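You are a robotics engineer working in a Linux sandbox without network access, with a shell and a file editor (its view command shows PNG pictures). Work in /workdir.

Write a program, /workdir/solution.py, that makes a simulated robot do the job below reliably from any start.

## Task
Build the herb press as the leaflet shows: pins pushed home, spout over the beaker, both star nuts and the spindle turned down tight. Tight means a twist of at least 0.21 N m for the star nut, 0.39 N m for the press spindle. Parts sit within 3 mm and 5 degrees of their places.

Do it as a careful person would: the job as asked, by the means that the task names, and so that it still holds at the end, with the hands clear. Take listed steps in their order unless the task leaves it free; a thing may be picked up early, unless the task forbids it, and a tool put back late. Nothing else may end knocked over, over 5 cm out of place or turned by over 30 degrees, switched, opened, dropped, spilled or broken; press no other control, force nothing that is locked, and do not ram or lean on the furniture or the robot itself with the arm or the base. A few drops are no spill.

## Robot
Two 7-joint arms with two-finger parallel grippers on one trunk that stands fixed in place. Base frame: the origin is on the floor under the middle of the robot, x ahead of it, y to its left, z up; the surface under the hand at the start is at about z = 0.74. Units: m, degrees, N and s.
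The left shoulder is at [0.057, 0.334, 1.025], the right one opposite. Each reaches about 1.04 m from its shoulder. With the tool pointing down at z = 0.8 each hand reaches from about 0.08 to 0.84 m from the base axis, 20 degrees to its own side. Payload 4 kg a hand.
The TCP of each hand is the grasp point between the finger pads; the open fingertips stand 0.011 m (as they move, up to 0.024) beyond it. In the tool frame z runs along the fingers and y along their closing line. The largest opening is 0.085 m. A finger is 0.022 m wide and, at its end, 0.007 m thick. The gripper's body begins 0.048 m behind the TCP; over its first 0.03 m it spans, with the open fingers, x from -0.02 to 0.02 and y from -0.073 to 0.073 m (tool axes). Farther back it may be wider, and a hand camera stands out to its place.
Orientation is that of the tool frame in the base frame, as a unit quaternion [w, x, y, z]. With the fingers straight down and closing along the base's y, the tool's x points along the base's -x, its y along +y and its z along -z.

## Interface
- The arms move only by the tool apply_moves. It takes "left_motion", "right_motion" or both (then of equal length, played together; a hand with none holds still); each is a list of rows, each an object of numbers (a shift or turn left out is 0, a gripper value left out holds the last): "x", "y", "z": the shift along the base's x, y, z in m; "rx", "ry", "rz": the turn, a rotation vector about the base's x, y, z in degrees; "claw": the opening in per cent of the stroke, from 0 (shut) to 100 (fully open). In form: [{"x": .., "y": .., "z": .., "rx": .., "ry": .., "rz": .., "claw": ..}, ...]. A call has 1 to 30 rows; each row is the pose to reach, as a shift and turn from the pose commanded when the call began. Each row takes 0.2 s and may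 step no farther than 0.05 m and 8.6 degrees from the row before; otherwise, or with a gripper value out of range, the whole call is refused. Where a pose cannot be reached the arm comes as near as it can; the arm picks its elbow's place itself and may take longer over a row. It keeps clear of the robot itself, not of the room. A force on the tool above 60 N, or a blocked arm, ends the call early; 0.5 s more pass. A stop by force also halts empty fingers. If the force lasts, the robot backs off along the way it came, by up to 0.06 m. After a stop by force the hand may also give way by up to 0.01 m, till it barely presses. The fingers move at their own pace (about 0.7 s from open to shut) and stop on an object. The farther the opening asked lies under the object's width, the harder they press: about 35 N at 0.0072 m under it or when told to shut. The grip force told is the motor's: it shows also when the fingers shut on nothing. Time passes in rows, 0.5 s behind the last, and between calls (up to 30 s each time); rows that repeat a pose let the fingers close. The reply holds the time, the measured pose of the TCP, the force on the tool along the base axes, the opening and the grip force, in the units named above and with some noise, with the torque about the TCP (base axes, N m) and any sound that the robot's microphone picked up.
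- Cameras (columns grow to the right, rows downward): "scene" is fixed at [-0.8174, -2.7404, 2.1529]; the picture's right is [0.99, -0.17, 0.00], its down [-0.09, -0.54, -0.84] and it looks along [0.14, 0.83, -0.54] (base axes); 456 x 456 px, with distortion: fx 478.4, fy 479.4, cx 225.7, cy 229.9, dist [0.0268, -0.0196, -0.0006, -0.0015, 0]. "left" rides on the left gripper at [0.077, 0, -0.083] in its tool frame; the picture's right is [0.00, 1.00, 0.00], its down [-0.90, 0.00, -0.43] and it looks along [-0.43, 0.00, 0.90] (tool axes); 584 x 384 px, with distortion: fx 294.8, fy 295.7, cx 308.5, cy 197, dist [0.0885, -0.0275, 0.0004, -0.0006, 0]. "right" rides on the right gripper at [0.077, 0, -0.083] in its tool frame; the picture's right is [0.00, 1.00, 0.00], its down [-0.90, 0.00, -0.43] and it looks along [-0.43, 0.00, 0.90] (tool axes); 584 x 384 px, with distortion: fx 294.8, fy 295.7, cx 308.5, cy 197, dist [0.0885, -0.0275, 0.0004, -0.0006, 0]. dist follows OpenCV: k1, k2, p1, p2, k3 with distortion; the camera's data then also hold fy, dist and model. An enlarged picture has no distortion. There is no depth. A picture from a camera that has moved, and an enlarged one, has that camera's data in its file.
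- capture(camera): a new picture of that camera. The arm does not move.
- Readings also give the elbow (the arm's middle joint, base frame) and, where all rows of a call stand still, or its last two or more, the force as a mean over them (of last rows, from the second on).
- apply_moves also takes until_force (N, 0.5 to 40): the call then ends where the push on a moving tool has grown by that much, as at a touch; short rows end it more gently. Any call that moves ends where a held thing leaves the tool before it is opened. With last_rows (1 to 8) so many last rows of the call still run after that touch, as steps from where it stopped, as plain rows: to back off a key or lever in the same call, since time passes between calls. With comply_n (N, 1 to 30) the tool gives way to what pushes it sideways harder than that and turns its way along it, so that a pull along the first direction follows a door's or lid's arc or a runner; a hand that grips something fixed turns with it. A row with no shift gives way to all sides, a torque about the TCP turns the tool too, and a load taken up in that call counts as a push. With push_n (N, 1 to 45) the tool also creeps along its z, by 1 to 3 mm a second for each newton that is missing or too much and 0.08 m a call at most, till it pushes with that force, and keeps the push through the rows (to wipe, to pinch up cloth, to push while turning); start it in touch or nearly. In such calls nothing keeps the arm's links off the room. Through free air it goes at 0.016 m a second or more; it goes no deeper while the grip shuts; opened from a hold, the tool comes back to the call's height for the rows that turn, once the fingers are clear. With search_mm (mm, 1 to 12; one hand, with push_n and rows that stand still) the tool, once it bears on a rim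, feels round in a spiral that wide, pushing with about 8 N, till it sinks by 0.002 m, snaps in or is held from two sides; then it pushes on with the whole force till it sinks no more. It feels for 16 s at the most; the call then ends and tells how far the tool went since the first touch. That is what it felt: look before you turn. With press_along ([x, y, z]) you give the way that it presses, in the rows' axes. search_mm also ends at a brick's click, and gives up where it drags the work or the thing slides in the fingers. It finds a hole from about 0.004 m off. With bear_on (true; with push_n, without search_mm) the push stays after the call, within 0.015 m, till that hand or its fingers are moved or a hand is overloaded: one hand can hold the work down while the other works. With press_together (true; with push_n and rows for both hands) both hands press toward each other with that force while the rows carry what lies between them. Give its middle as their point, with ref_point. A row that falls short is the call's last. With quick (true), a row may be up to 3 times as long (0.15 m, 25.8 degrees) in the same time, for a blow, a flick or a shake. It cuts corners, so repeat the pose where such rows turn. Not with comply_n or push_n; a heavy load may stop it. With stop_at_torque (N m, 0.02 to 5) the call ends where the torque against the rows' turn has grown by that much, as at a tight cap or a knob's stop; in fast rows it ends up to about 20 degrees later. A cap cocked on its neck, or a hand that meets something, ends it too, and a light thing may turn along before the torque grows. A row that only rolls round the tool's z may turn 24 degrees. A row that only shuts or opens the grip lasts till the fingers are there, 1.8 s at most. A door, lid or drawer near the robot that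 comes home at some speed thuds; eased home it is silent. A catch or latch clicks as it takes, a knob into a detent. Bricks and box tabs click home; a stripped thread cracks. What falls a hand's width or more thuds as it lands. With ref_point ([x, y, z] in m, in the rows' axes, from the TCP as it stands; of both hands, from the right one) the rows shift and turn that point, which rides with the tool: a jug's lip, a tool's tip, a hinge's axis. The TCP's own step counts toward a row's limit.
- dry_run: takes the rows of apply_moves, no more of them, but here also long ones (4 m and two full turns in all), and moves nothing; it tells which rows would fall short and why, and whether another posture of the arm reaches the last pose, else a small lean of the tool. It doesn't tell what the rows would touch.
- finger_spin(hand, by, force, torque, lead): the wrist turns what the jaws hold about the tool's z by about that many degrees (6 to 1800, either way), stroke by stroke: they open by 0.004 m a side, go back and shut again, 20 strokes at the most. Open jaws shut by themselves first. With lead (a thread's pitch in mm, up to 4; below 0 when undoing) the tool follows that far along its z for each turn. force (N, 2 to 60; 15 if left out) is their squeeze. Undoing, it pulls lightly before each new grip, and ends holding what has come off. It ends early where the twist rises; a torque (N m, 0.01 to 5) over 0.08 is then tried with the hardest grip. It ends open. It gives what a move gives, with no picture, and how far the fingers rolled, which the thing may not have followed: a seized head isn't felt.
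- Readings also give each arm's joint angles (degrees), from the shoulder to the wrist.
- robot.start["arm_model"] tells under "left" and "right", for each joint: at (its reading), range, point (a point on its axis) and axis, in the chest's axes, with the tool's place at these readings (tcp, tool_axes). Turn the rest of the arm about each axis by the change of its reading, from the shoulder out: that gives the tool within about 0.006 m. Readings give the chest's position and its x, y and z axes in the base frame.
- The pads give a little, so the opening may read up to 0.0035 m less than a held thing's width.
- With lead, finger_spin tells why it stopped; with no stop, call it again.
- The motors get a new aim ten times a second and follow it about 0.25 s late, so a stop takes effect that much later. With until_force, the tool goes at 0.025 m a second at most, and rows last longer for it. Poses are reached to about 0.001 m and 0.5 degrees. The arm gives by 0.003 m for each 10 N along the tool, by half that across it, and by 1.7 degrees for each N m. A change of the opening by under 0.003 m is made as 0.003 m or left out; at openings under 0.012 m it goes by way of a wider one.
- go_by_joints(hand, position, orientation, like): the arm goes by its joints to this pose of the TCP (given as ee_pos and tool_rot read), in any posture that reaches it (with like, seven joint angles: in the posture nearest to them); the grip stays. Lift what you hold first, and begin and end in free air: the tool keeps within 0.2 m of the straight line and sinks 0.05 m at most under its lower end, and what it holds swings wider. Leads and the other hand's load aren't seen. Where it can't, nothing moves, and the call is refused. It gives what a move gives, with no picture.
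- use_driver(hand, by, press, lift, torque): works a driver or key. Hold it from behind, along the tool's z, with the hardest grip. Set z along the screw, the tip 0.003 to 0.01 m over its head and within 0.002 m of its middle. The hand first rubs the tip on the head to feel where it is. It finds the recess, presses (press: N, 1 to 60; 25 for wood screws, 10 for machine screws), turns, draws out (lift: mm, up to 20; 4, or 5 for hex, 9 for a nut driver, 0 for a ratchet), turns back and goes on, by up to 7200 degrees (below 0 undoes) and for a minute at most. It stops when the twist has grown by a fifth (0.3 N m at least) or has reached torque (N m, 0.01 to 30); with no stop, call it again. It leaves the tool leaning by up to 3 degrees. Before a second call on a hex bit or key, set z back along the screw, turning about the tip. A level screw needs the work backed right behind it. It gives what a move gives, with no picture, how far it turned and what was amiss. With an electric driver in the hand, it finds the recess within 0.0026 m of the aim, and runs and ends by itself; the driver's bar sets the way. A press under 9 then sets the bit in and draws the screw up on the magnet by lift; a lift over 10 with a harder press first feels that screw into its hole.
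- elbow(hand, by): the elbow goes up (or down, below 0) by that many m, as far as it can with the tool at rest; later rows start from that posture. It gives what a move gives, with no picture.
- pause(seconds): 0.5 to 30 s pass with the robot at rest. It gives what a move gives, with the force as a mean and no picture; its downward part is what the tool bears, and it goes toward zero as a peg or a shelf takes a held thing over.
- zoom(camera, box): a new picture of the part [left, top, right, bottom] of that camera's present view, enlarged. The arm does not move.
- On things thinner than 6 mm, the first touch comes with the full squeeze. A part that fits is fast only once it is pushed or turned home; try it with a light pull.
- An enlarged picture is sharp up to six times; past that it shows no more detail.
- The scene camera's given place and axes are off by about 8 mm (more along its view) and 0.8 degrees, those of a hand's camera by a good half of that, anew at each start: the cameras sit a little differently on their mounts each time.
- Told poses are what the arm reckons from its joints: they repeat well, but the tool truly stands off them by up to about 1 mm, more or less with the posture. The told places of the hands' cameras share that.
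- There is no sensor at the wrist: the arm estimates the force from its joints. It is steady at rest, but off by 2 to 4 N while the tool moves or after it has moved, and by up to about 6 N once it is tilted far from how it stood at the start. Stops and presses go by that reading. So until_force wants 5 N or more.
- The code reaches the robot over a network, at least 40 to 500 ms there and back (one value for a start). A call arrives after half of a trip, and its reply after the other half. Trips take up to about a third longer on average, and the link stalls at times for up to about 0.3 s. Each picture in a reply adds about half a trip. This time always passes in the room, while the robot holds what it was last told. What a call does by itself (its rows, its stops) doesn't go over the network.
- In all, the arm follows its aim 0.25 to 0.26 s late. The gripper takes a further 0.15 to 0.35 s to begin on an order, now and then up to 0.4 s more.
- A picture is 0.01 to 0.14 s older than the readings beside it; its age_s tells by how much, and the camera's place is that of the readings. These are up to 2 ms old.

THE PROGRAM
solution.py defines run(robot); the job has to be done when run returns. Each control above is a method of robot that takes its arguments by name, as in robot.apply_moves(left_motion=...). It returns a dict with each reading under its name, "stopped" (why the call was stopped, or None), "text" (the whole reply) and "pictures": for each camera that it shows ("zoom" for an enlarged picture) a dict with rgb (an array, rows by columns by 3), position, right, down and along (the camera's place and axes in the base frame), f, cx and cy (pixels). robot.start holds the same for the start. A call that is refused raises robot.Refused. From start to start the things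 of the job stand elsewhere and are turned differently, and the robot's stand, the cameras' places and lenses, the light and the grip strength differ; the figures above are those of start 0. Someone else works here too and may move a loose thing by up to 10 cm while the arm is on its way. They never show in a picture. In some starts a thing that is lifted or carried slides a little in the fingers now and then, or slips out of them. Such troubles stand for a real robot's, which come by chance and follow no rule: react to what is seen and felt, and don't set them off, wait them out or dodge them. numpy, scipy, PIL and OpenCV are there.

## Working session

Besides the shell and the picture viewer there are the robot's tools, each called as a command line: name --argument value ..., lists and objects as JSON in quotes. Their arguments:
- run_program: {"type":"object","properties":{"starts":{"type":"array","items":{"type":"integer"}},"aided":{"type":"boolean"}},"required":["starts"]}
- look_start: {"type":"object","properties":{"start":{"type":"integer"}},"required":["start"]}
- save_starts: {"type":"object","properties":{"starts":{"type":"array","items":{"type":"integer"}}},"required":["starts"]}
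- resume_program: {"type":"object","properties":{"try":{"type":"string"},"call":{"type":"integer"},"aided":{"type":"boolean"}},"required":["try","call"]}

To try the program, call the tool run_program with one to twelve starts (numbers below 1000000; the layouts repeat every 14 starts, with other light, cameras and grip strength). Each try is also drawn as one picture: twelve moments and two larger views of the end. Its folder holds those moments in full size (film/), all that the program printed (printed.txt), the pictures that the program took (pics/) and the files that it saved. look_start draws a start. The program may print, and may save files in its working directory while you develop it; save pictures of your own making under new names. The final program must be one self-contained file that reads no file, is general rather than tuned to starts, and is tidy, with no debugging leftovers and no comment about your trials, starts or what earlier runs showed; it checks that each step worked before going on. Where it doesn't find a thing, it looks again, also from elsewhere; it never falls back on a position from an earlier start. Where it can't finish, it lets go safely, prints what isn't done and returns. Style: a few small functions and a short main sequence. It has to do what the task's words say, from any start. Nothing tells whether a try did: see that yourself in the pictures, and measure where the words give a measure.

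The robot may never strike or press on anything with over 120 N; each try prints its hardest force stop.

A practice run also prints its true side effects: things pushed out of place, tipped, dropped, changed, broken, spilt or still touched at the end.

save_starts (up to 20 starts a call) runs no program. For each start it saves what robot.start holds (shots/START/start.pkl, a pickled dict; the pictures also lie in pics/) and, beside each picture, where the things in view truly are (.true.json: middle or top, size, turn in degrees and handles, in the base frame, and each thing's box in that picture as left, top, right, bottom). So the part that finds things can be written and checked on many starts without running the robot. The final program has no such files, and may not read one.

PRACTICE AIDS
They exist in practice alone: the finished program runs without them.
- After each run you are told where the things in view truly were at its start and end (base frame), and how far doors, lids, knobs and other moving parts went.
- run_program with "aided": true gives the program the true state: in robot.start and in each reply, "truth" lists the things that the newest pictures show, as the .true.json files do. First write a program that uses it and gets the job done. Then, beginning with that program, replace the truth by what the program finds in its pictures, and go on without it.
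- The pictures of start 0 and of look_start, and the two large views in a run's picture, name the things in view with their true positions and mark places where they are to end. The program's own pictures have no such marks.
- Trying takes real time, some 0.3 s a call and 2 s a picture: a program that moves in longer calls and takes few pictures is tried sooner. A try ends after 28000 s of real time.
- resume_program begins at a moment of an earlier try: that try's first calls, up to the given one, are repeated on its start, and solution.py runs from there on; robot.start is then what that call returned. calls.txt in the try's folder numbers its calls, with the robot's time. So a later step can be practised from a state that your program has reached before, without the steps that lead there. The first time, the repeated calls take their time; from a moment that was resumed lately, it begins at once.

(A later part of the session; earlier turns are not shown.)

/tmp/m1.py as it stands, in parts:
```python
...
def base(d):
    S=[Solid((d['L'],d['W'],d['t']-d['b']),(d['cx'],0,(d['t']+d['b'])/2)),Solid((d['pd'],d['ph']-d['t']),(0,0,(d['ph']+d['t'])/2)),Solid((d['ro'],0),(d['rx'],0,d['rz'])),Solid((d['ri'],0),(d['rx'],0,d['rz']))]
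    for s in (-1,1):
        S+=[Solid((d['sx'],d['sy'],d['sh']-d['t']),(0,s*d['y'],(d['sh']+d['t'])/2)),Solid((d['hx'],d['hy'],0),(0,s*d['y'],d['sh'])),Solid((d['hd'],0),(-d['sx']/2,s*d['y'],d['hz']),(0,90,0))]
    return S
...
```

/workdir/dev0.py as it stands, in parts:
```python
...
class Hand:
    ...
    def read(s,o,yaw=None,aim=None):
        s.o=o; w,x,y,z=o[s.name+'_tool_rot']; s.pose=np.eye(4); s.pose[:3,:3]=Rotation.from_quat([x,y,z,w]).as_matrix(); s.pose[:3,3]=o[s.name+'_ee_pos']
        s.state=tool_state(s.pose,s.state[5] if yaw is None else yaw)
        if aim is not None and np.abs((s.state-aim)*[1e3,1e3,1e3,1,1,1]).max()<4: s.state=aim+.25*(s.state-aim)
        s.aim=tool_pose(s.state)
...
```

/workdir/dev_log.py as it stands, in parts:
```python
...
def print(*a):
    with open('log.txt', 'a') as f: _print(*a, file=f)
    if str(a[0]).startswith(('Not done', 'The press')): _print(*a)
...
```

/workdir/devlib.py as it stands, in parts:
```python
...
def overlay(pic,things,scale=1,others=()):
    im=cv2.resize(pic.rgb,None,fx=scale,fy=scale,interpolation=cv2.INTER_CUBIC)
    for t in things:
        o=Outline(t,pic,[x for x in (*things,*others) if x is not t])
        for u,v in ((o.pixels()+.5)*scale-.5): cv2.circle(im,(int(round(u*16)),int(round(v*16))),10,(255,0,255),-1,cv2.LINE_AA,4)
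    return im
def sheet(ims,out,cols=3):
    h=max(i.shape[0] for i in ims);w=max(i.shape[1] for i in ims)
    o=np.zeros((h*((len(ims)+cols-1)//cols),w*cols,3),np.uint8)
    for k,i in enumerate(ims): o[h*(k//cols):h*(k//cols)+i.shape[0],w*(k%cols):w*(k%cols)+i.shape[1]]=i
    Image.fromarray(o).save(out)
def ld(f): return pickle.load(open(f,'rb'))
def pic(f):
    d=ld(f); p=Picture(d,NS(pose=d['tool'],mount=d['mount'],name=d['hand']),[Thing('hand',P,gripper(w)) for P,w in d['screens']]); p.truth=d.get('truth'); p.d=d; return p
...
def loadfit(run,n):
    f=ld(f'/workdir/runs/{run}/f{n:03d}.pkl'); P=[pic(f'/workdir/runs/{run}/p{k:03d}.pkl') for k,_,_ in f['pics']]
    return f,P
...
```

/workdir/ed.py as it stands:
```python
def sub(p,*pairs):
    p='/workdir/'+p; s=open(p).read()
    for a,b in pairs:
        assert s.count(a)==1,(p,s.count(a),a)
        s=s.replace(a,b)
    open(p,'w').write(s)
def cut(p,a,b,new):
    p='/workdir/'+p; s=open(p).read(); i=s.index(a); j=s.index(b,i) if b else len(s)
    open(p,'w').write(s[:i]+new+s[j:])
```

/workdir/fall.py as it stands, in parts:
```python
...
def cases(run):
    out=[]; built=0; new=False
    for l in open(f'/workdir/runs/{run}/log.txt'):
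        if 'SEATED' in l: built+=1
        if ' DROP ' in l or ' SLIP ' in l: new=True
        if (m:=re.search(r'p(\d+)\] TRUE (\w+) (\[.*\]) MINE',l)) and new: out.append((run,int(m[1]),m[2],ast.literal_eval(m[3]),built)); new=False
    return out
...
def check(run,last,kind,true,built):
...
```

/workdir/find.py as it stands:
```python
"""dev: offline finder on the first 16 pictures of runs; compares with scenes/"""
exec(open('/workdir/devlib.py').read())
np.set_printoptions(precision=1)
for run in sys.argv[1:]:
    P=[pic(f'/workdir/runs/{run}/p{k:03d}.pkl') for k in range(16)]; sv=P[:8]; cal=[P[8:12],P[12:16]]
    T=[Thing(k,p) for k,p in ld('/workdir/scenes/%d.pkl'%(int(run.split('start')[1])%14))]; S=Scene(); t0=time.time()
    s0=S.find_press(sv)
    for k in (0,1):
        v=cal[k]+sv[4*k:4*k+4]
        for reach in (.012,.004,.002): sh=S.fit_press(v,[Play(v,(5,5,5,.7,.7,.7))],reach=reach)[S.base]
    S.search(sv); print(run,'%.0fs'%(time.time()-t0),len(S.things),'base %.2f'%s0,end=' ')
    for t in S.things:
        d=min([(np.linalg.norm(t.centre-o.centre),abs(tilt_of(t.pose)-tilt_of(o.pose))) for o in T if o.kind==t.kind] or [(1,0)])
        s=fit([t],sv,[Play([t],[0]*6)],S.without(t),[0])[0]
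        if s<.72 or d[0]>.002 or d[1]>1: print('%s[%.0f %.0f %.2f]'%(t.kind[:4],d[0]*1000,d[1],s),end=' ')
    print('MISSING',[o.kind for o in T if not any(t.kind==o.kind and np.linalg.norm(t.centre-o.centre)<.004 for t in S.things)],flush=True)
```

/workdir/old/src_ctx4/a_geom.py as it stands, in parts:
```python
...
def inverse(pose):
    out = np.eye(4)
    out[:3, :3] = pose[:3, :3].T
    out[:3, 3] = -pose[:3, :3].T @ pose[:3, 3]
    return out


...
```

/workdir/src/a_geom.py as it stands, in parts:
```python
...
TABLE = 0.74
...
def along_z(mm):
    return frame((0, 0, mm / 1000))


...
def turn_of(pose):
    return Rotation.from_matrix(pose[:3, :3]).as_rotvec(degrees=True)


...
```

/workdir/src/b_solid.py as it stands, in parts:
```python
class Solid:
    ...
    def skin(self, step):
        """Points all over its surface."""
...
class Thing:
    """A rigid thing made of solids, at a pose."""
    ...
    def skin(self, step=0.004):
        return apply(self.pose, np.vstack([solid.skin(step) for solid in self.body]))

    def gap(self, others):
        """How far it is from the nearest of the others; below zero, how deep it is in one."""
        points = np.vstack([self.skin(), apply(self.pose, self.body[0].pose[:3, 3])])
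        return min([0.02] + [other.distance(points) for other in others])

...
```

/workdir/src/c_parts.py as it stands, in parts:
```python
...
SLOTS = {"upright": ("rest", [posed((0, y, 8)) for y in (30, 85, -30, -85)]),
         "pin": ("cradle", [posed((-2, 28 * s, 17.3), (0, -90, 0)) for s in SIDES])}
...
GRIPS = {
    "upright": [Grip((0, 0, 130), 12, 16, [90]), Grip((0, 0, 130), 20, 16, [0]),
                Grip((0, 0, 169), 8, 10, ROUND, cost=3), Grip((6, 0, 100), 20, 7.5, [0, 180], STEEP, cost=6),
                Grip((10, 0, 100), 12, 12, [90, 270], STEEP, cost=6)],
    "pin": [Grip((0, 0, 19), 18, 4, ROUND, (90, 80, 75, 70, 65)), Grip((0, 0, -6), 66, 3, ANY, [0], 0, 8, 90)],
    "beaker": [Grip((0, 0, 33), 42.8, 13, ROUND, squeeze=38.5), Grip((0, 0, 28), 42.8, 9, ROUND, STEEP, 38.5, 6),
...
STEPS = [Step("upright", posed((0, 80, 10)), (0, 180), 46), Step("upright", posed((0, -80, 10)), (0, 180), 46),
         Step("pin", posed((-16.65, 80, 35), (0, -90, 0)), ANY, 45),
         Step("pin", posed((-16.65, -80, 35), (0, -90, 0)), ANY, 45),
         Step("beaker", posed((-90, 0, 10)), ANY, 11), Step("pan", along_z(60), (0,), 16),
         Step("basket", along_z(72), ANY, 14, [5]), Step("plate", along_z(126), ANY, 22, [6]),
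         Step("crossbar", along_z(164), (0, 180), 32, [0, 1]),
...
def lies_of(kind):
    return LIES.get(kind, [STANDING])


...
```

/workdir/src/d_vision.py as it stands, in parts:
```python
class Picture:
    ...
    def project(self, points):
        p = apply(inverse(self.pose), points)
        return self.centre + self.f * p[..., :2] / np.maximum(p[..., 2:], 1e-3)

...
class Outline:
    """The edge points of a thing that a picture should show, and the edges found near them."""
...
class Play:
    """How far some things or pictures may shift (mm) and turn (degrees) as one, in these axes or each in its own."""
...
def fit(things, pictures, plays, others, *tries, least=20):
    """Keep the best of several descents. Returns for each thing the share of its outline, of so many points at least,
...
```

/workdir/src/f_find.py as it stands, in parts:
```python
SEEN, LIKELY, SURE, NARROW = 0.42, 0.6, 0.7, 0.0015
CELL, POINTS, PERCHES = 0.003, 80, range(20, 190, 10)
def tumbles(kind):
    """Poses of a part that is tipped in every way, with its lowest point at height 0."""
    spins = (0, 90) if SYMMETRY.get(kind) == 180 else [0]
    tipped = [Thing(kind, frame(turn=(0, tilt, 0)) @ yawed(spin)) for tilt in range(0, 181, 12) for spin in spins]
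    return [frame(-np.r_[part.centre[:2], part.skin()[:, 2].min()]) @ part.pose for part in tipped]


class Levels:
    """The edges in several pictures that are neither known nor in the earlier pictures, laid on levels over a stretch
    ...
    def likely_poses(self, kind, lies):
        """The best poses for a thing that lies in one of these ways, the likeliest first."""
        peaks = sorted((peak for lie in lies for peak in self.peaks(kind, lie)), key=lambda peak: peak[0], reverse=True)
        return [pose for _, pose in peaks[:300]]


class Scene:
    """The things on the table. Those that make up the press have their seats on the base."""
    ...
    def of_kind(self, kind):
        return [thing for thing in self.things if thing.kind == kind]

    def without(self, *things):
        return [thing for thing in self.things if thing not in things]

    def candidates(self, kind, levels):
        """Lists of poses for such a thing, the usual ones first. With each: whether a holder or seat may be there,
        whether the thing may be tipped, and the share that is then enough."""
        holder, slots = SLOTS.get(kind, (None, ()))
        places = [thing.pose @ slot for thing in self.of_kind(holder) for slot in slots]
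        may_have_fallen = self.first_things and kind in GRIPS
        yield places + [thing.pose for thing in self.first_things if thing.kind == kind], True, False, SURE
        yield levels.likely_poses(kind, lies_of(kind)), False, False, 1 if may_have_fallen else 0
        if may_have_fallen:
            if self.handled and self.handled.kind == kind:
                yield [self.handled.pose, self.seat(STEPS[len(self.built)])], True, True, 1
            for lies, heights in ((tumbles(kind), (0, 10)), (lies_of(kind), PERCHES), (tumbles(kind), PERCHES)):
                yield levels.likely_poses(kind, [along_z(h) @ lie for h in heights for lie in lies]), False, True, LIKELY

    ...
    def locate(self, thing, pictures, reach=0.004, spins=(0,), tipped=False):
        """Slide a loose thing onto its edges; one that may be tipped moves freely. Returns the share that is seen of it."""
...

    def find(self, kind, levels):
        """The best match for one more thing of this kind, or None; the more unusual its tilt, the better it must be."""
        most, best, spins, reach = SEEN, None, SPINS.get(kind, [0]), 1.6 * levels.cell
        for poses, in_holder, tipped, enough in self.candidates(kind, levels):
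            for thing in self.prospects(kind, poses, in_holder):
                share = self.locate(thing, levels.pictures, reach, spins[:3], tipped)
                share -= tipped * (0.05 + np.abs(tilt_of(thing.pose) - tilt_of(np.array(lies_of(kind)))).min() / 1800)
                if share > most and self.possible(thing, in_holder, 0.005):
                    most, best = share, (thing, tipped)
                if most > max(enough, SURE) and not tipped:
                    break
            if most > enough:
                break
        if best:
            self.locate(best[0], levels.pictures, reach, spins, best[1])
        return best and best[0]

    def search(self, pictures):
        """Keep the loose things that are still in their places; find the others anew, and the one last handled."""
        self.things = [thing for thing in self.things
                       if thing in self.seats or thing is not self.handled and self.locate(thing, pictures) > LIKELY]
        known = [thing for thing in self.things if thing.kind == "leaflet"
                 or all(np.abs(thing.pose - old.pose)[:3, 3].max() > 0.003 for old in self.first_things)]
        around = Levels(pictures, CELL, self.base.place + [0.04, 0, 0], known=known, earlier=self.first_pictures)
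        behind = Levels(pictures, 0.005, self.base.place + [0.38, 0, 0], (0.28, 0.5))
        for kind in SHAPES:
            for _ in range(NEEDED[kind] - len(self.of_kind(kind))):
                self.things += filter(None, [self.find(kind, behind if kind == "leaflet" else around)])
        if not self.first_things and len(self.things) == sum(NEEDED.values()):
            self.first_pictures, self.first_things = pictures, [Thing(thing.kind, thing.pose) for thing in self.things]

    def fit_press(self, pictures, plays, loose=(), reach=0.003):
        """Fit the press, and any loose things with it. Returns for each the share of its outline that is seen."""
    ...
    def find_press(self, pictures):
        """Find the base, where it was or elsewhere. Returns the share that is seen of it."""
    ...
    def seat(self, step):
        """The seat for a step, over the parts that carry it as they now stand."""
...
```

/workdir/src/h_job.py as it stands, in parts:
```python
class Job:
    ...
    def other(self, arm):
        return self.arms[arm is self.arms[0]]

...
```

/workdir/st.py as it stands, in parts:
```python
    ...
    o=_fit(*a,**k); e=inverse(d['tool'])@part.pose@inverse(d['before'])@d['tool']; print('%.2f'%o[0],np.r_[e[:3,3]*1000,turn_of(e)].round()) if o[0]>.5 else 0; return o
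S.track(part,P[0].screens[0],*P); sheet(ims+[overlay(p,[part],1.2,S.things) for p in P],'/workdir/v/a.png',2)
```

```bash
cd /workdir && (timeout 500 python3 find.py 040_start2 040_start5 > /tmp/f1.txt 2>&1 & timeout 500 python3 find.py 040_start7 040_start12 > /tmp/f2.txt 2>&1; wait); cat /tmp/f1.txt /tmp/f2.txt; python3 - <<'E'
exec(open('/workdir/devlib.py').read())
for l in (2,5):
    print(l,[(k,(p[:3,3]*1000).round()) for k,p in ld(f'/workdir/scenes/{l}.pkl') if k=='nut'])
E
diff <(cat old/src_ctx9a/f_find.py) src/f_find.py | head -220
```

```text
040_start2 52s 16 base 0.82 nut[505 90 0.52] MISSING ['nut']
040_start5 65s 16 base 0.59 pan[0 0 0.69] bask[0 0 0.71] nut[284 90 0.56] nut[343 90 0.42] MISSING ['nut', 'nut']
040_start7 51s 16 base 0.67 spin[6 0 0.72] MISSING ['spindle']
040_start12 49s 16 base 0.58 rest[2 0 0.88] upri[3 0 0.83] upri[3 0 0.83] spin[3 0 0.79] nut[3 0 0.86] MISSING []
2 [('nut', array([535., 366., 740.])), ('nut', array([425., 317., 740.]))]
5 [('nut', array([414., -68., 740.])), ('nut', array([410., 258., 740.]))]
3a4,11
> CELL, POINTS, PERCHES = 0.003, 80, range(20, 190, 10)
> 
> 
> def tumbles(kind):
>     """Poses of a part that is tipped in every way, with its lowest point at height 0."""
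>     spins = (0, 90) if SYMMETRY.get(kind) == 180 else [0]
>     tipped = [Thing(kind, frame(turn=(0, tilt, 0)) @ yawed(spin)) for tilt in range(0, 181, 12) for spin in spins]
>     return [frame(-np.r_[part.centre[:2], part.skin()[:, 2].min()]) @ part.pose for part in tipped]
7c15,16
<     """The unexplained edges of several pictures, laid on levels over a stretch of the table and sorted by direction."""
---
>     """The edges in several pictures that are neither known nor in the earlier pictures, laid on levels over a stretch
>     of the table and sorted by direction."""
9c18
<     def __init__(self, pictures, cell, middle=(0.62, 0), half=(0.36, 0.64), known=()):
---
>     def __init__(self, pictures, cell, middle=(0.62, 0), half=(0.36, 0.64), known=(), earlier=()):
13a23
>         self.news = [picture.changes(old) for picture, old in zip(pictures, earlier)] or [np.ones((2, 2))] * len(pictures)
18,19c28,29
<             total, seen = 0, 0.5
<             for picture, view in zip(self.pictures, self.views):
---
>             total, seen, changed = 0, 0.01, 0
>             for picture, view, new in zip(self.pictures, self.views, self.news):
26,27c36,38
<                 scale = shown / (energy + cv2.blur(energy, (7, 7)) + 2)
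<                 total, seen = total + np.array([cosine, sine]) * scale, seen + shown
---
>                 fresh = shown * sample(new, pixels)
>                 total += np.array([cosine, sine]) * fresh / (energy + cv2.blur(energy, (7, 7)) + 2)
>                 seen, changed = seen + shown, changed + fresh
29c40
<             along = -np.tensordot(np.c_[np.cos(doubled), np.sin(doubled)].astype(np.float32), total / seen, 1)
---
>             along = -np.tensordot(np.c_[np.cos(doubled), np.sin(doubled)], total / (seen + 1.5) * changed / seen, 1)
33,34c44,45
<     def likely_poses(self, kind, lie, count=6):
<         """The poses at which a thing that lies this way fits the edges best."""
---
>     def peaks(self, kind, lie):
>         """The poses at which a thing that lies this way fits the edges best, each with its score."""
38c49
<         chosen = usable[np.linspace(0, len(usable) - 1, 120).astype(int)]
---
>         chosen = usable[np.linspace(0, len(usable) - 1, POINTS).astype(int)]
43c54
<             shifts = np.rint(apply(yawed(yaw), points)[:, :2] / self.cell).astype(int)
---
>             shifts = np.rint(apply(yawed(yaw), points)[:, :2] / self.cell).astype(int) @ [best.shape[1], 1]
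47c58
<                 score += np.roll(level[sort], -shift, (0, 1))
---
>                 score += np.roll(level[sort], -shift)
50,52c61,67
<         peaks = np.argwhere(best == ndimage.maximum_filter(best, 9))
<         peaks = sorted(map(tuple, peaks), key=best.__getitem__, reverse=True)[:count]
<         return [yawed(yaws[peak], (*self.grid[peak], TABLE)) @ lie for peak in peaks]
---
>         peaks = np.argwhere((best == ndimage.maximum_filter(best, 9)) & (best > best.max() / 3))
>         return [(best[i, j], yawed(yaws[i, j], (*self.grid[i, j], TABLE)) @ lie) for i, j in peaks]
> 
>     def likely_poses(self, kind, lies):
>         """The best poses for a thing that lies in one of these ways, the likeliest first."""
>         peaks = sorted((peak for lie in lies for peak in self.peaks(kind, lie)), key=lambda peak: peak[0], reverse=True)
>         return [pose for _, pose in peaks[:300]]
60a76
>         self.first_pictures, self.first_things = [], []
69,70c85,86
<         """Lists of poses for such a thing, the usual ones first; with each, whether a seat or holder is there, and the
<         share that is enough."""
---
>         """Lists of poses for such a thing, the usual ones first. With each: whether a holder or seat may be there,
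>         whether the thing may be tipped, and the share that is then enough."""
72,86c88,101
<         yield [thing.pose @ slot for thing in self.of_kind(holder) for slot in slots], True, LIKELY
<         for number, ((height, slope), lie) in enumerate(product(PERCHES, LIES.get(kind, [STANDING]))):
<             sloped = frame(turn=(0, slope, 0)) @ lie
<             before, after = (Thing(kind, pose).skin()[:, 2].min() for pose in (lie, sloped))
<             poses = levels.likely_poses(kind, along_z(height + 1000 * (before - after)) @ sloped)
<             yield poses, False, SURE if number else LIKELY if kind in GRIPS else 0
<             if not number and self.handled and self.handled.kind == kind:
<                 yield [self.handled.pose, self.seat(STEPS[len(self.built)])], True, SURE
< 
<     def possible(self, thing, in_holder):
<         """Whether a thing can rest so: not in another, and flat on the table or else on something."""
<         height = thing.skin()[:, 2].min() - TABLE
<         flat = any(np.abs(thing.pose[2] - lie[2])[:3].max() < 0.25 for lie in LIES.get(thing.kind, [STANDING]))
<         return (height > -0.017 and thing.gap(self.of_kind(thing.kind) if in_holder else self.things) > -0.0035
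<                 and (in_holder or flat and height < 0.003 or thing.gap(self.without(*self.of_kind("leaflet"))) < 0.006))
---
>         places = [thing.pose @ slot for thing in self.of_kind(holder) for slot in slots]
>         may_have_fallen = self.first_things and kind in GRIPS
>         yield places + [thing.pose for thing in self.first_things if thing.kind == kind], True, False, SURE
>         yield levels.likely_poses(kind, lies_of(kind)), False, False, 1 if may_have_fallen else 0
>         if may_have_fallen:
>             if self.handled and self.handled.kind == kind:
>                 yield [self.handled.pose, self.seat(STEPS[len(self.built)])], True, True, 1
>             for lies, heights in ((tumbles(kind), (0, 10)), (lies_of(kind), PERCHES), (tumbles(kind), PERCHES)):
>                 yield levels.likely_poses(kind, [along_z(h) @ lie for h in heights for lie in lies]), False, True, LIKELY
> 
>     def possible(self, thing, in_holder, doubt):
>         """Whether a thing can rest so: on the table or on something, and not inside either."""
>         gaps = thing.skin()[:, 2].min() - TABLE, thing.gap(self.of_kind(thing.kind) if in_holder else self.things)
>         return -doubt < min(gaps) and (in_holder or min(gaps) < 1.5 * doubt)
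88,89c103,104
<     def locate(self, thing, pictures, reach=0.004, spins=(0,)):
<         """Slide a loose thing onto its edges, or tip it if that fits far better. Returns the share that is seen of it."""
---
>     def locate(self, thing, pictures, reach=0.004, spins=(0,), tipped=False):
>         """Slide a loose thing onto its edges; one that may be tipped moves freely. Returns the share that is seen of it."""
90a106,107
>         least = max(20, *(min(1.5, len(pictures)) * len(Outline(thing, picture, others).points) for picture in pictures))
>         spread = [4] * 6 if tipped else (3, 3, 0, 0, 0, 4 * (45 < tilt_of(start) < 135))
93,99c110,112
<             plays = [Play([thing], (0, 0, 0, 0, 0, 4 * (thing.kind not in TURNED))),
<                      Play([thing], (3, 3, 0, 0, 0, 4 * (45 < tilt_of(start) < 135)), frame(thing.place))]
<             results.append((*fit([thing], pictures, plays, others, [NARROW], [reach]), thing.pose))
<         share, thing.pose = best = max(results, key=lambda result: result[0])
<         if share < SURE:
<             [tipped] = fit([thing], pictures, [Play([thing], [4] * 6)], others, [reach], [2 * reach])
<             share, thing.pose = (tipped, thing.pose) if tipped > share + 0.12 else best
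---
>             plays = [Play([thing], (0, 0, 0, 0, 0, 4 * (thing.kind not in TURNED))), Play([thing], spread, frame(thing.centre))]
>             results.append((*fit([thing], pictures, plays, others, [NARROW], *[[reach], [2 * reach]][:1 + tipped], least=least), thing.pose))
>         share, thing.pose = max(results, key=lambda result: result[0])
117a131,139
>     def prospects(self, kind, poses, in_holder):
>         """Things at those of the poses that are nearly possible, no more than two at a place and tilt."""
>         tries = Counter()
>         for thing in (Thing(kind, pose) for pose in poses):
>             key = (*np.rint(thing.centre[:2] / 0.04), tilt_of(thing.pose) // 61)
>             if len(tries) < 14 and tries.get(key) != 2 and self.possible(thing, in_holder, 0.01):
>                 tries[key] += 1
>                 yield thing
> 
119,126c141,150
<         """The best match for one more thing of this kind, or None."""
<         most, best = SEEN, None
<         for poses, in_holder, enough in self.candidates(kind, levels):
<             for thing in (Thing(kind, pose) for pose in poses):
<                 if most < SURE and self.possible(thing, in_holder):
<                     share = self.locate(thing, levels.pictures, 1.6 * levels.cell, SPINS.get(kind, [0]))
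<                     if share > most and self.possible(thing, in_holder):
<                         most, best = share, thing
---
>         """The best match for one more thing of this kind, or None; the more unusual its tilt, the better it must be."""
>         most, best, spins, reach = SEEN, None, SPINS.get(kind, [0]), 1.6 * levels.cell
>         for poses, in_holder, tipped, enough in self.candidates(kind, levels):
>             for thing in self.prospects(kind, poses, in_holder):
>                 share = self.locate(thing, levels.pictures, reach, spins[:3], tipped)
>                 share -= tipped * (0.05 + np.abs(tilt_of(thing.pose) - tilt_of(np.array(lies_of(kind)))).min() / 1800)
>                 if share > most and self.possible(thing, in_holder, 0.005):
>                     most, best = share, (thing, tipped)
>                 if most > max(enough, SURE) and not tipped:
>                     break
129c153,155
<         return best
---
>         if best:
>             self.locate(best[0], levels.pictures, reach, spins, best[1])
>         return best and best[0]
134,135c160,163
<                        if thing in self.seats or thing is not self.handled and self.locate(thing, pictures) > SURE]
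<         around = Levels(pictures, 0.002, self.base.place + [0.04, 0, 0], known=self.things)
---
>                        if thing in self.seats or thing is not self.handled and self.locate(thing, pictures) > LIKELY]
>         known = [thing for thing in self.things if thing.kind == "leaflet"
>                  or all(np.abs(thing.pose - old.pose)[:3, 3].max() > 0.003 for old in self.first_things)]
>         around = Levels(pictures, CELL, self.base.place + [0.04, 0, 0], known=known, earlier=self.first_pictures)
139a168,169
>         if not self.first_things and len(self.things) == sum(NEEDED.values()):
>             self.first_pictures, self.first_things = pictures, [Thing(thing.kind, thing.pose) for thing in self.things]
150a181,189
> 
>     def find_press(self, pictures):
>         """Find the base, where it was or elsewhere. Returns the share that is seen of it."""
>         results = []
>         for self.base.pose in [self.base.pose] + Levels(pictures, 0.005).likely_poses("base", [STANDING])[:2]:
>             results.append((self.fit_press(pictures, [], reach=0.01)[self.base], {t: t.pose for t in self.seats}))
>         share, poses = max(results, key=lambda result: result[0])
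>         restore(poses)
>         return share
```

```bash
cd /workdir && cp -r src old/src_ctx10a && cat > /tmp/e1.py <<'E'
from ed import *
cut('src/f_find.py','    def candidates(self, kind, levels):','    def locate(','''    def candidates(self, kind, levels, changes):
        """Lists of poses for such a thing, the usual ones first. With each: whether a holder or seat may be there,
        whether the thing may be tipped, and the share that is then enough."""
        holder, slots = SLOTS.get(kind, (None, ()))
        places = [thing.pose @ slot for thing in self.of_kind(holder) for slot in slots]
        may_have_fallen = self.first_things and kind in GRIPS
        yield places + [thing.pose for thing in self.first_things if thing.kind == kind], True, False, SURE
        for lie in lies_of(kind):
            yield levels.likely_poses(kind, [lie]), False, False, 1 if may_have_fallen else SURE
        if may_have_fallen:
            yield changes.likely_poses(kind, lies_of(kind)), False, False, 1
            if self.handled and self.handled.kind == kind:
                yield [self.handled.pose, self.seat(STEPS[len(self.built)])], True, True, 1
            for lies, heights in ((tumbles(kind), (0, 10)), (lies_of(kind), PERCHES), (tumbles(kind), PERCHES)):
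                yield changes.likely_poses(kind, [along_z(h) @ lie for h in heights for lie in lies]), False, True, LIKELY

    def possible(self, thing, in_holder, doubt):
        """Whether a thing can rest so: on the table or on something, and not inside either."""
        alike = self.of_kind(thing.kind)
        gaps = thing.skin()[:, 2].min() - TABLE, thing.gap(alike if in_holder else self.things)
        return (-doubt < min(gaps) and (in_holder or min(gaps) < 1.5 * doubt)
                and all(np.linalg.norm(thing.centre - other.centre) > 0.01 for other in alike))

''')
sub('src/f_find.py',('def find(self, kind, levels):','def find(self, kind, levels, changes):'),
 ('in self.candidates(kind, levels):','in self.candidates(kind, levels, changes):'),
 ('''        known = [thing for thing in self.things if thing.kind == "leaflet"
                 or all(np.abs(thing.pose - old.pose)[:3, 3].max() > 0.003 for old in self.first_things)]
        around = Levels(pictures, CELL, self.base.place + [0.04, 0, 0], known=known, earlier=self.first_pictures)
''','''        moved = [thing for thing in self.things if thing.kind == "leaflet"
                 or all(np.abs(thing.pose - old.pose)[:3, 3].max() > 0.003 for old in self.first_things)]
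        around = Levels(pictures, FINE, self.base.place + [0.04, 0, 0], known=self.things)
        changes = Levels(pictures, CELL, self.base.place + [0.04, 0, 0], known=moved, earlier=self.first_pictures)
'''),('behind if kind == "leaflet" else around)','behind if kind == "leaflet" else around, changes)'),
 ('CELL, POINTS, PERCHES = 0.003, 80,','FINE, CELL, POINTS, PERCHES = 0.002, 0.003, 80,'))
E
python3 /tmp/e1.py; cat par.sh; R=$(ls runs | grep -E "^0(34|38|39|40)"); echo $R; timeout 570 ./par.sh find.py $R
```

```text
#!/bin/bash
# dev: par.sh script args... : runs the args split over two processes
s=$1; shift; a=(); b=(); i=0; for x in "$@"; do if ((i%2)); then b+=($x); else a+=($x); fi; i=$((i+1)); done
export OMP_NUM_THREADS=1 OPENBLAS_NUM_THREADS=1
python3 $s "${a[@]}" > /tmp/o1.txt 2>&1 & python3 $s "${b[@]}" > /tmp/o2.txt 2>&1; wait; cat /tmp/o1.txt /tmp/o2.txt
034_start57 034_start58 034_start60 034_start61 034_start62 034_start63 034_start64 034_start66 038_start70 038_start73 038_start77 038_start79 038_start80 038_start81 038_start82 038_start83 039_start1 039_start4 039_start6 039_start9 040_start12 040_start2 040_start5 040_start7
```

```bash
cd /workdir; pgrep -af find.py; cat /tmp/o1.txt /tmp/o2.txt; grep -n "FINE" src/f_find.py
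```

```text
034_start57 43s 16 base 0.59 MISSING []
034_start60 52s 16 base 0.76 MISSING []
034_start62 44s 16 base 0.66 MISSING []
034_start64 59s 16 base 0.71 spin[5 0 0.68] MISSING ['spindle']
038_start70 60s 16 base 0.51 spin[1 0 0.66] MISSING []
038_start77 62s 16 base 0.74 spin[1 0 0.65] MISSING []
038_start80 57s 16 base 0.52 leaf[3 0 0.87] pan[0 0 0.71] upri[3 0 0.80] upri[3 0 0.87] spin[4 0 0.73] nut[2 0 0.86] MISSING []
038_start82 39s 16 base 0.73 upri[2 0 0.85] upri[2 0 0.86] spin[2 0 0.81] nut[3 0 0.86] MISSING []
039_start1 33s 16 base 0.59 MISSING []
039_start6 33s 16 base 0.64 leaf[2 0 0.76] MISSING []
040_start12 35s 16 base 0.58 rest[2 0 0.88] upri[3 0 0.83] upri[3 0 0.83] spin[3 0 0.79] nut[3 0 0.87] MISSING []
034_start58 43s 16 base 0.75 spin[2 0 0.72] MISSING []
034_start61 54s 16 base 0.61 leaf[2 0 0.82] spin[1 0 0.70] MISSING []
034_start63 62s 16 base 0.68 spin[2 0 0.64] MISSING []
034_start66 45s 16 base 0.76 leaf[3 0 0.87] spin[1 0 0.72] MISSING []
038_start73 42s 16 base 0.62 leaf[3 0 0.88] MISSING []
038_start79 45s 16 base 0.53 spin[6 0 0.76] MISSING ['spindle']
038_start81 43s 16 base 0.57 MISSING []
038_start83 64s 16 base 0.80 upri[2 0 0.78] upri[3 0 0.83] spin[2 0 0.68] MISSING []
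039_start4 41s 16 base 0.53 MISSING []
039_start9 34s 16 base 0.70 spin[6 0 0.78] MISSING ['spindle']
040_start2 34s 16 base 0.82 MISSING []
040_start7 34s 16 base 0.67 spin[6 0 0.73] MISSING ['spindle']
4:FINE, CELL, POINTS, PERCHES = 0.002, 0.003, 80, range(20, 190, 10)
167:        around = Levels(pictures, FINE, self.base.place + [0.04, 0, 0], known=self.things)
```

```bash
cd /workdir && cat > /tmp/sp.py <<'E'
exec(open('/workdir/devlib.py').read())
np.set_printoptions(precision=1)
ims=[]
for run in sys.argv[1:]:
    P=[pic(f'/workdir/runs/{run}/p{k:03d}.pkl') for k in range(16)]; sv=P[:8]; cal=[P[8:12],P[12:16]]
    T=[Thing(k,p) for k,p in ld('/workdir/scenes/%d.pkl'%(int(run.split('start')[1])%14))]; S=Scene()
    S.find_press(sv)
    for k in (0,1):
        v=cal[k]+sv[4*k:4*k+4]
        for reach in (.012,.004,.002): sh=S.fit_press(v,[Play(v,(5,5,5,.7,.7,.7))],reach=reach)[S.base]
    S.things+=[t for t in T if t.kind not in('base','spindle')]
    L=Levels(sv,FINE,S.base.place+[.04,0,0]); t=S.find('spindle',L,L); ref=[o for o in T if o.kind=='spindle'][0]
    print(run,(inverse(ref.pose)@t.pose)[:3,3]*1000,turn_of(inverse(ref.pose)@t.pose),[round(fit([x],sv,[Play([x],[0]*6)],S.things,[0])[0],2) for x in (t,ref)],t.centre*1000,ref.centre*1000,[(np.array(x['centre'])*1000,x['yaw'],x.get('tilt')) for p in sv for x in (p.truth or []) if 'spindle' in x['name']][:1])
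    p=max(sv,key=lambda p:len(Outline(t,p,S.things).points)); u,v=(p.project(t.centre)*3).astype(int)
    for x in (t,ref): ims.append(np.pad(overlay(p,[x],3,S.things),((200,200),(200,200),(0,0)))[v:v+400,u:u+400])
sheet(ims,'/workdir/v/a.png',4)
E
python3 /tmp/sp.py 039_start9 040_start7
```

```text
039_start9 [ 0.9 -6.3 -0.5] [-0.  -0.   1.4] [np.float64(0.78), np.float64(0.69)] [492.7 355.4 751.4] [493.4 349.1 751.4] [(array([494., 355., 751.]), 91.0, 85)]
040_start7 [ 0.6 -5.6  1.7] [ 0.2  0.  -0.1] [np.float64(0.73), np.float64(0.62)] [735.7 502.  751.4] [741.7 502.8 751.4] [(array([736., 501., 751.]), -156.0, 85)]
```

View /workdir/v/a.png

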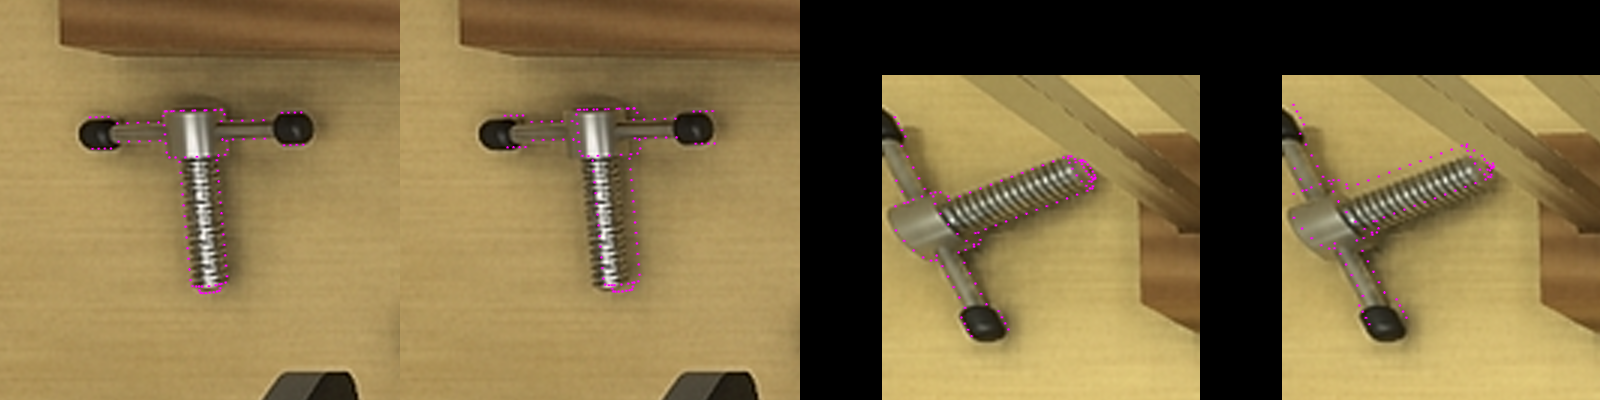

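```bash
cd /workdir && (./par.sh fall.py 039_start1 039_start4 039_start6 039_start9 040_start7 040_start12 040_start2 040_start5 > /tmp/fall_all.txt 2>&1 &) ; tail -30 runs/040_start7/log.txt | cut -c1-300; sleep 540; cat /tmp/o1.txt /tmp/o2.txt
```

```text
[c264 t462 p47] FAILED in plan : no hand can take the upright as it lies 
[c264 t462 p47] FAILED in mount : no hand can take the upright as it lies 
Trouble: no hand can take the upright as it lies.
[c303 t534 p55] found 5s base(647,50) leaflet(942,129) rest(714,295) cradle(622,-366) pan(689,-219) basket(539,-181) crossbar(455,193) spindle(753,460) plate(413,-2) pin(620,-337) pin(624,-393) beaker(435,-136) nut(577,365) upright(454,239) nut(587,192)
[c303 t534 p55] TRUE upright [(544, 243, 755, 87), (648, 130, 841, 0)] MINE [(647, 130, 839, 0), (543, 245, 750, 90)]
[c303 t534 p55] FAILED in plan : no hand can take the upright as it lies 
[c303 t534 p55] FAILED in mount : no hand can take the upright as it lies 
Trouble: no hand can take the upright as it lies.
[c341 t603 p63] found 4s base(647,50) leaflet(942,129) rest(715,295) cradle(622,-365) pan(690,-219) basket(539,-181) crossbar(455,193) spindle(753,461) plate(414,-2) pin(620,-336) pin(624,-392) beaker(436,-135) nut(578,365) upright(453,241) nut(588,193)
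[c341 t603 p63] TRUE upright [(544, 243, 755, 87), (648, 130, 841, 0)] MINE [(647, 130, 840, 0), (543, 246, 750, 90)]
[c341 t603 p63] FAILED in plan : no hand can take the upright as it lies 
[c341 t603 p63] FAILED in mount : no hand can take the upright as it lies 
Trouble: no hand can take the upright as it lies.
[c377 t666 p71] found 5s base(647,50) leaflet(943,129) rest(715,295) cradle(622,-365) pan(690,-219) basket(539,-181) crossbar(455,193) spindle(754,461) plate(414,-2) pin(620,-336) pin(624,-392) beaker(436,-136) nut(578,364) upright(453,240) nut(588,192)
[c377 t666 p71] TRUE upright [(544, 243, 755, 87), (648, 130, 841, 0)] MINE [(647, 130, 840, 0), (543, 245, 750, 90)]
[c377 t666 p71] FAILED in plan : no hand can take the upright as it lies 
[c377 t666 p71] FAILED in mount : no hand can take the upright as it lies 
Trouble: no hand can take the upright as it lies.
[c416 t735 p79] found 5s base(647,50) leaflet(942,129) rest(714,295) cradle(623,-365) pan(690,-219) basket(539,-181) crossbar(455,193) spindle(753,460) plate(414,-2) pin(621,-336) pin(624,-393) beaker(435,-136) nut(577,365) upright(453,241) nut(587,192)
[c416 t735 p79] TRUE upright [(544, 243, 755, 87), (648, 130, 841, 0)] MINE [(647, 130, 840, 0), (542, 245, 750, 90)]
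[c416 t735 p79] FAILED in plan : no hand can take the upright as it lies 
[c416 t735 p79] FAILED in mount : no hand can take the upright as it lies 
Trouble: no hand can take the upright as it lies.
[c454 t804 p87] found 4s base(647,50) leaflet(942,129) rest(714,295) cradle(622,-365) pan(690,-219) basket(539,-181) crossbar(455,193) spindle(753,460) plate(414,-2) pin(620,-337) pin(623,-393) beaker(435,-136) nut(578,364) upright(453,241) nut(587,192)
[c454 t804 p87] TRUE upright [(544, 243, 755, 87), (648, 130, 841, 0)] MINE [(647, 130, 840, 0), (543, 245, 750, 90)]
[c454 t804 p87] FAILED in plan : no hand can take the upright as it lies 
[c454 t804 p87] FAILED in mount : no hand can take the upright as it lies 
Trouble: no hand can take the upright as it lies.
Not done: upright, pin, pin, beaker, pan, basket, plate, crossbar, nut, nut, spindle
[c464 t834 p87] END elbows [0.2458, 0.592] cpu 236
039_start1:26 6s  upright [693 442 838] t0 s0.86 err 1/0 
039_start1:50 108s  upright [539 250 746] t90 s0.88 err 1/0 nut [632 243 750] t0 s0.89 
039_start1:74 24s  pin [472   2 749] t86 s0.82 err 7/16 BAD [(420, -259, 757, 90), (473, 0, 755, 102)] 
039_start1:98 25s  pin [ 492 -207  749] t86 s0.85 err 1/4 
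039_start1:122 26s  beaker [ 428 -104  767] t0 s0.79 err 2/0 
039_start1:144 83s  pan [ 632 -106  757] t0 s0.78 err 1/0 
039_start1:170 30s  basket [ 677 -180  775] t0 s0.82 err 1/0 
039_start1:194 5s  plate [ 630 -338  756] t0 s0.89 err 1/0 
039_start1:218 38s  crossbar [463 240 754] t23 s0.94 err 0/1 
039_start1:242 58s  nut [416 166 750] t179 s0.88 err 1/0 
039_start1:268 71s  nut [377 270 754] t65 s0.88 err 0/0 
039_start6:28 45s  upright [382 -85 750] t90 s0.63 err 367/90 BAD [(649, 308, 838, 0), (651, 135, 870, 0)] 
039_start4:28 6s  upright [601 382 838] t0 s0.85 err 2/0 
039_start4:43 46s  upright [547 213 830] t0 s0.86 err 1/0 
039_start4:79 49s  upright [455 188 753] t84 s0.89 err 2/0 
039_start4:125 22s  pin [ 433 -122  749] t86 s0.84 err 2/4 
039_start4:147 6s  pin [ 418 -380  757] t90 s0.91 err 1/0 
039_start4:171 64s  beaker [ 317 -334  767] t0 s0.79 err 2/0 
039_start4:199 178s  pan [469  50 820] t5 s0.82 err 1/0 
039_start9:26 6s  upright [605 318 838] t0 s0.83 err 1/0 
039_start9:48 6s  upright [607 373 838] t0 s0.85 err 0/0 
039_start9:74 24s  pin [439  33 761] t88 s0.86 err 1/2 
039_start9:100 21s  pin [ 439 -207  749] t86 s0.84 err 1/4 
039_start9:124 28s  beaker [ 718 -110  762] t90 s0.76 err 1/0 
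040_start12:26 6s  upright [623 406 838] t0 s0.83 err 1/0 
040_start12:54 46s  upright [575 179 830] t0 s0.80 err 0/0 
```

```bash
cd /workdir && pkill -f fall.py; cat > /tmp/e2.py <<'E'
from ed import *
cut('src/f_find.py','        may_have_fallen = self.first_things and kind in GRIPS','    def possible(','''        yield places + [thing.pose for thing in self.first_things if thing.kind == kind], True, False, SURE
        if self.first_things and kind in GRIPS:
            yield changes.likely_poses(kind, lies_of(kind)), False, False, 1
            if self.handled and self.handled.kind == kind:
                yield [self.handled.pose, self.seat(STEPS[len(self.built)])], True, True, 1
            for lies, heights in ((tumbles(kind), (0, 10)), (lies_of(kind), PERCHES), (tumbles(kind), PERCHES)):
                yield changes.likely_poses(kind, [along_z(h) @ lie for h in heights for lie in lies]), False, True, LIKELY
        for lie in lies_of(kind):
            yield levels.likely_poses(kind, [lie]), False, False, SURE

''')
E
python3 /tmp/e2.py; cat /tmp/d2.py; sed -n 1,14p runs/039_start6/log.txt | cut -c1-250; python3 /tmp/d2.py 039_start6:28
```

```text
exec(open('/workdir/fall.py').read().split("if __name__")[0])
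_l=Scene.locate
def loc(S,t,P,reach=.004,spins=(0,),tipped=False):
    c=(t.centre*1000).round().astype(int); a=tilt_of(t.pose); s=_l(S,t,P,reach,spins,tipped)
    if t not in S.things: print('  ',c,'t%d ->'%a,(t.centre*1000).round().astype(int),'t%d %.2f'%(tilt_of(t.pose),s),'T'*tipped,'gap %.0f'%(t.gap(S.things)*1000))
    return s
Scene.locate=loc
_lp=Levels.likely_poses
def lp(L,kind,lies): t0=time.time(); o=_lp(L,kind,lies); print(' list',len(lies),len(o),'%.0fs'%(time.time()-t0)); return o
Levels.likely_poses=lp
for a in sys.argv[1:]:
    run,n=a.split(':'); check(*[c for c in cases(run) if c[1]==int(n)][0])
[c106 t200 p15] mounts [array([ 76.86,   0.5 , -80.78, -19.98, -19.97,  88.45]), array([ 73.23,  -2.52, -79.03, -20.29, -20.06,  88.42])] dict_values([np.float64(0.8760641165339508)])
[c106 t200 p15] found 28s base(648,-51) leaflet(845,39) rest(659,223) cradle(471,-398) pan(667,-304) basket(701,-564) crossbar(441,82) upright(655,252) upright(648,307) spindle(423,318) plate(439,-112) pin(468,-370) pin(474,-425) beaker(478,-210) nut
[c106 t200 p15] PLAN upright left w 8 [655.36 252.74] [ -5. -11. 156.] [ -6. -10. 150.] cost 6.9 cpu 1.8
[c117 t249 p16]  confirm 0.79 [0.1 0.4 0.  0.  0.  0.6] w20.4
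[c120 t255 p17]  confirm 0.81 [ 0.1 -0.1  0.   0.   0.   0.4] w20.4
[c124 t262 p18]  confirm 0.77 [ 0.1  0.1  0.   0.   0.  -0.2] w7.6
[c131 t274 p20] DROP upright at [651. 135. 823.] tilt 0 from [656. 253. 748.]
[c133 t278 p20] FAILED in mount : dropped 
Trouble: dropped.
[c181 t365 p28] found 56s base(648,-50) leaflet(846,39) rest(660,223) cradle(470,-398) pan(667,-304) basket(701,-564) crossbar(442,82) upright(648,307) spindle(423,318) plate(439,-112) pin(467,-370) pin(473,-425) beaker(477,-210) nut(564,254) nut(792
[c181 t365 p28] TRUE upright [(649, 308, 838, 0), (651, 135, 870, 0)] MINE [(648, 307, 838, 0), (382, 134, 752, 90)]
[c181 t365 p28] PLAN upright left w 20 [648.6  307.68] [  2. -12. 188.] [ -0. -12. 180.] cost 6.4 cpu 1.1
[c191 t411 p29]  confirm 0.85 [ 0.2 -0.6  0.   0.   0.  -1.1] w31.6
[c194 t416 p30]  confirm 0.89 [-0.2  0.1  0.   0.   0.   0.4] w31.6
   [656 253 838] t0 -> [658 254 838] t0 0.30  gap -20
   [664 193 838] t0 -> [664 192 838] t0 0.35  gap -20
   [671 139 838] t0 -> [669 137 838] t0 0.48  gap -20
   [655 253 838] t0 -> [655 255 838] t0 0.32  gap -20
 list 3 300 1s
   [ 803 -673  830] t0 -> [ 801 -674  830] t0 0.19  gap 20
   [341 137 830] t0 -> [341 138 830] t0 0.24  gap 20
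   [ 338 -328  830] t0 -> [ 337 -327  830] t0 0.20  gap 20
   [347 329 830] t0 -> [345 331 830] t0 0.21  gap 20
   [344 -67 830] t0 -> [344 -65 830] t0 0.18  gap 20
   [347 -13 750] t90 -> [347 -12 750] t90 0.22  gap 20
   [ 854 -670  830] t0 -> [ 853 -669  830] t0 0.22  gap 20
   [377 -79 830] t0 -> [379 -79 830] t0 0.31  gap 20
   [341 -43 830] t0 -> [340 -44 830] t0 0.30  gap 20
   [ 386 -586  830] t0 -> [ 384 -584  830] t0 0.40  gap 20
   [377  77 830] t0 -> [379  77 830] t0 0.34  gap 20
   [ 722 -514  830] t0 -> [ 723 -516  830] t0 0.39  gap 7
   [344 371 830] t0 -> [345 373 830] t0 0.15  gap 20
   [347  53 830] t0 -> [346  55 830] t0 0.25  gap 20
   [ 338 -145  830] t0 -> [ 338 -143  830] t0 0.21  gap 20
   [655 254 883] t0 -> [655 254 881] t2 0.38 T gap 10
   [649  29 840] t0 -> [649  33 841] t0 0.35 T gap -12
 list 64 300 11s
   [650 320 839] t167 -> [651 316 835] t169 0.53 T gap -14
   [650 119 839] t168 -> [649 124 842] t172 0.54 T gap -13
   [ 803 -685  829] t168 -> [ 799 -685  829] t169 0.18 T gap 20
   [ 800 -679  839] t168 -> [ 796 -679  838] t168 0.20 T gap 20
   [ 863 -682  829] t168 -> [ 861 -683  829] t168 0.28 T gap 20
   [632 137 829] t168 -> [637 136 828] t172 0.45 T gap -6
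   [ 857 -673  839] t168 -> [ 855 -675  839] t169 0.27 T gap 20
   [374  50 829] t11 -> [373  51 829] t12 0.40 T gap 20
   [ 845 -655  829] t168 -> [ 844 -655  830] t167 0.25 T gap 20
   [ 806 -652  829] t168 -> [ 801 -653  829] t167 0.16 T gap 20
   [359 -52 829] t168 -> [357 -53 830] t167 0.30 T gap 20
   [800 581 829] t168 -> [801 582 830] t166 0.03 T gap 20
   [377  53 839] t11 -> [376  54 837] t12 0.40 T gap 20
   [362  59 839] t168 -> [367  59 839] t168 0.43 T gap 20
   [359  59 829] t168 -> [360  59 828] t168 0.42 T gap 20
   [365 -28 825] t144 -> [360 -30 825] t145 0.31 T gap 20
   [ 722 -529  839] t168 -> [ 723 -529  838] t166 0.51 T gap -3
   [ 725 -532  829] t168 -> [ 723 -531  829] t169 0.53 T gap -4
   [329  44 839] t167 -> [331  47 840] t168 0.36 T gap 20
   [353 -97 839] t168 -> [351 -99 839] t167 0.26 T gap 20
 list 51 300 7s
   [650 308 990] t0 -> [646 308 993] t1 0.51 T gap -1
   [659 251 870] t0 -> [659 254 867] t0 0.51 T gap -3
   [656 248 880] t0 -> [657 248 875] t2 0.45 T gap 4
   [647 305 970] t0 -> [647 306 970] t2 0.45 T gap -6
   [650 134 870] t0 -> [651 134 870] t0 0.78 T gap -0
   [650 134 880] t0 -> [651 134 870] t0 0.80 T gap 0
   [ 656  284 1000] t0 -> [658 284 995] t3 0.41 T gap 4
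   [653 296 980] t0 -> [653 296 977] t2 0.46 T gap -6
   [ 683 -589  910] t0 -> [ 683 -588  910] t0 0.30 T gap 10
   [671 266 880] t0 -> [670 264 876] t0 0.43 T gap 6
   [659 188 780] t90 -> [659 189 779] t87 0.35 T gap -15
   [ 722 -541  910] t0 -> [ 721 -537  906] t0 0.29 T gap 6
   [ 719 -523  910] t0 -> [ 718 -520  909] t1 0.31 T gap 10
   [653 200 790] t90 -> [654 199 788] t82 0.46 T gap -12
   [653 242 900] t90 -> [653 236 898] t88 0.41 T gap -5
   [644 320 780] t90 -> [643 324 775] t91 0.32 T gap -15
   [665 317 780] t90 -> [664 317 775] t86 0.23 T gap -20
   [671 203 790] t90 -> [670 199 793] t97 0.44 T gap -5
   [683 317 780] t90 -> [682 313 780] t86 0.26 T gap -15
   [653 176 776] t90 -> [651 177 776] t91 0.43 T gap -11
   [651 134 870] t0 -> [652 134 869] t0 0.80 T gap -1
039_start6:28 42s  upright [652 134 869] t0 s0.81 err 2/0 
```

```bash
cd /workdir && python3 - <<'E'
from ed import *
sub('src/f_find.py',('for h in heights for lie in lies]), False, True, LIKELY','for h in heights for lie in lies]), False, True, SURE'))
E
grep -n "TRUE\|DROP" runs/040_start7/log.txt | head -4 | cut -c1-200; cat > /tmp/show.py <<'E'
exec(open('/workdir/fall.py').read().split("if __name__")[0])
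run,n=sys.argv[1].split(':'); S,P=check(*[c for c in cases(run) if c[1]==int(n)][0]); t=S.things[-1]
ims=[]
for p in sorted(P,key=lambda p:-len(Outline(t,p,S.without(t)).points))[:2]:
    u,v=(p.project(t.centre)*2.5).astype(int); ims.append(np.pad(overlay(p,[t],2.5,S.without(t)),((350,350),(350,350),(0,0)))[v+50:v+650,u:u+700])
sheet(ims,'/workdir/v/a.png',2)
E
python3 /tmp/show.py 040_start7:47
```

```text
7:[c130 t226 p20] DROP upright at [673. 256. 824.] tilt 0 from [714. 326. 748.]
11:[c177 t297 p28] TRUE upright [(544, 243, 755, 87), (714, 380, 838, 0)] MINE [(713, 380, 838, 0), (548, 247, 750, 90)]
24:[c264 t462 p47] TRUE upright [(544, 243, 755, 87), (648, 130, 841, 0)] MINE [(647, 130, 840, 0), (546, 246, 750, 90)]
29:[c303 t534 p55] TRUE upright [(544, 243, 755, 87), (648, 130, 841, 0)] MINE [(647, 130, 839, 0), (543, 245, 750, 90)]Traceback (most recent call last):
  File "/tmp/show.py", line 2, in <module>
    run,n=sys.argv[1].split(':'); S,P=check(*[c for c in cases(run) if c[1]==int(n)][0]); t=S.things[-1]
                                             ~~~~~~~~~~~~~~~~~~~~~~~~~~~~~~~~~~~~~~~^^^
IndexError: list index out of range
```

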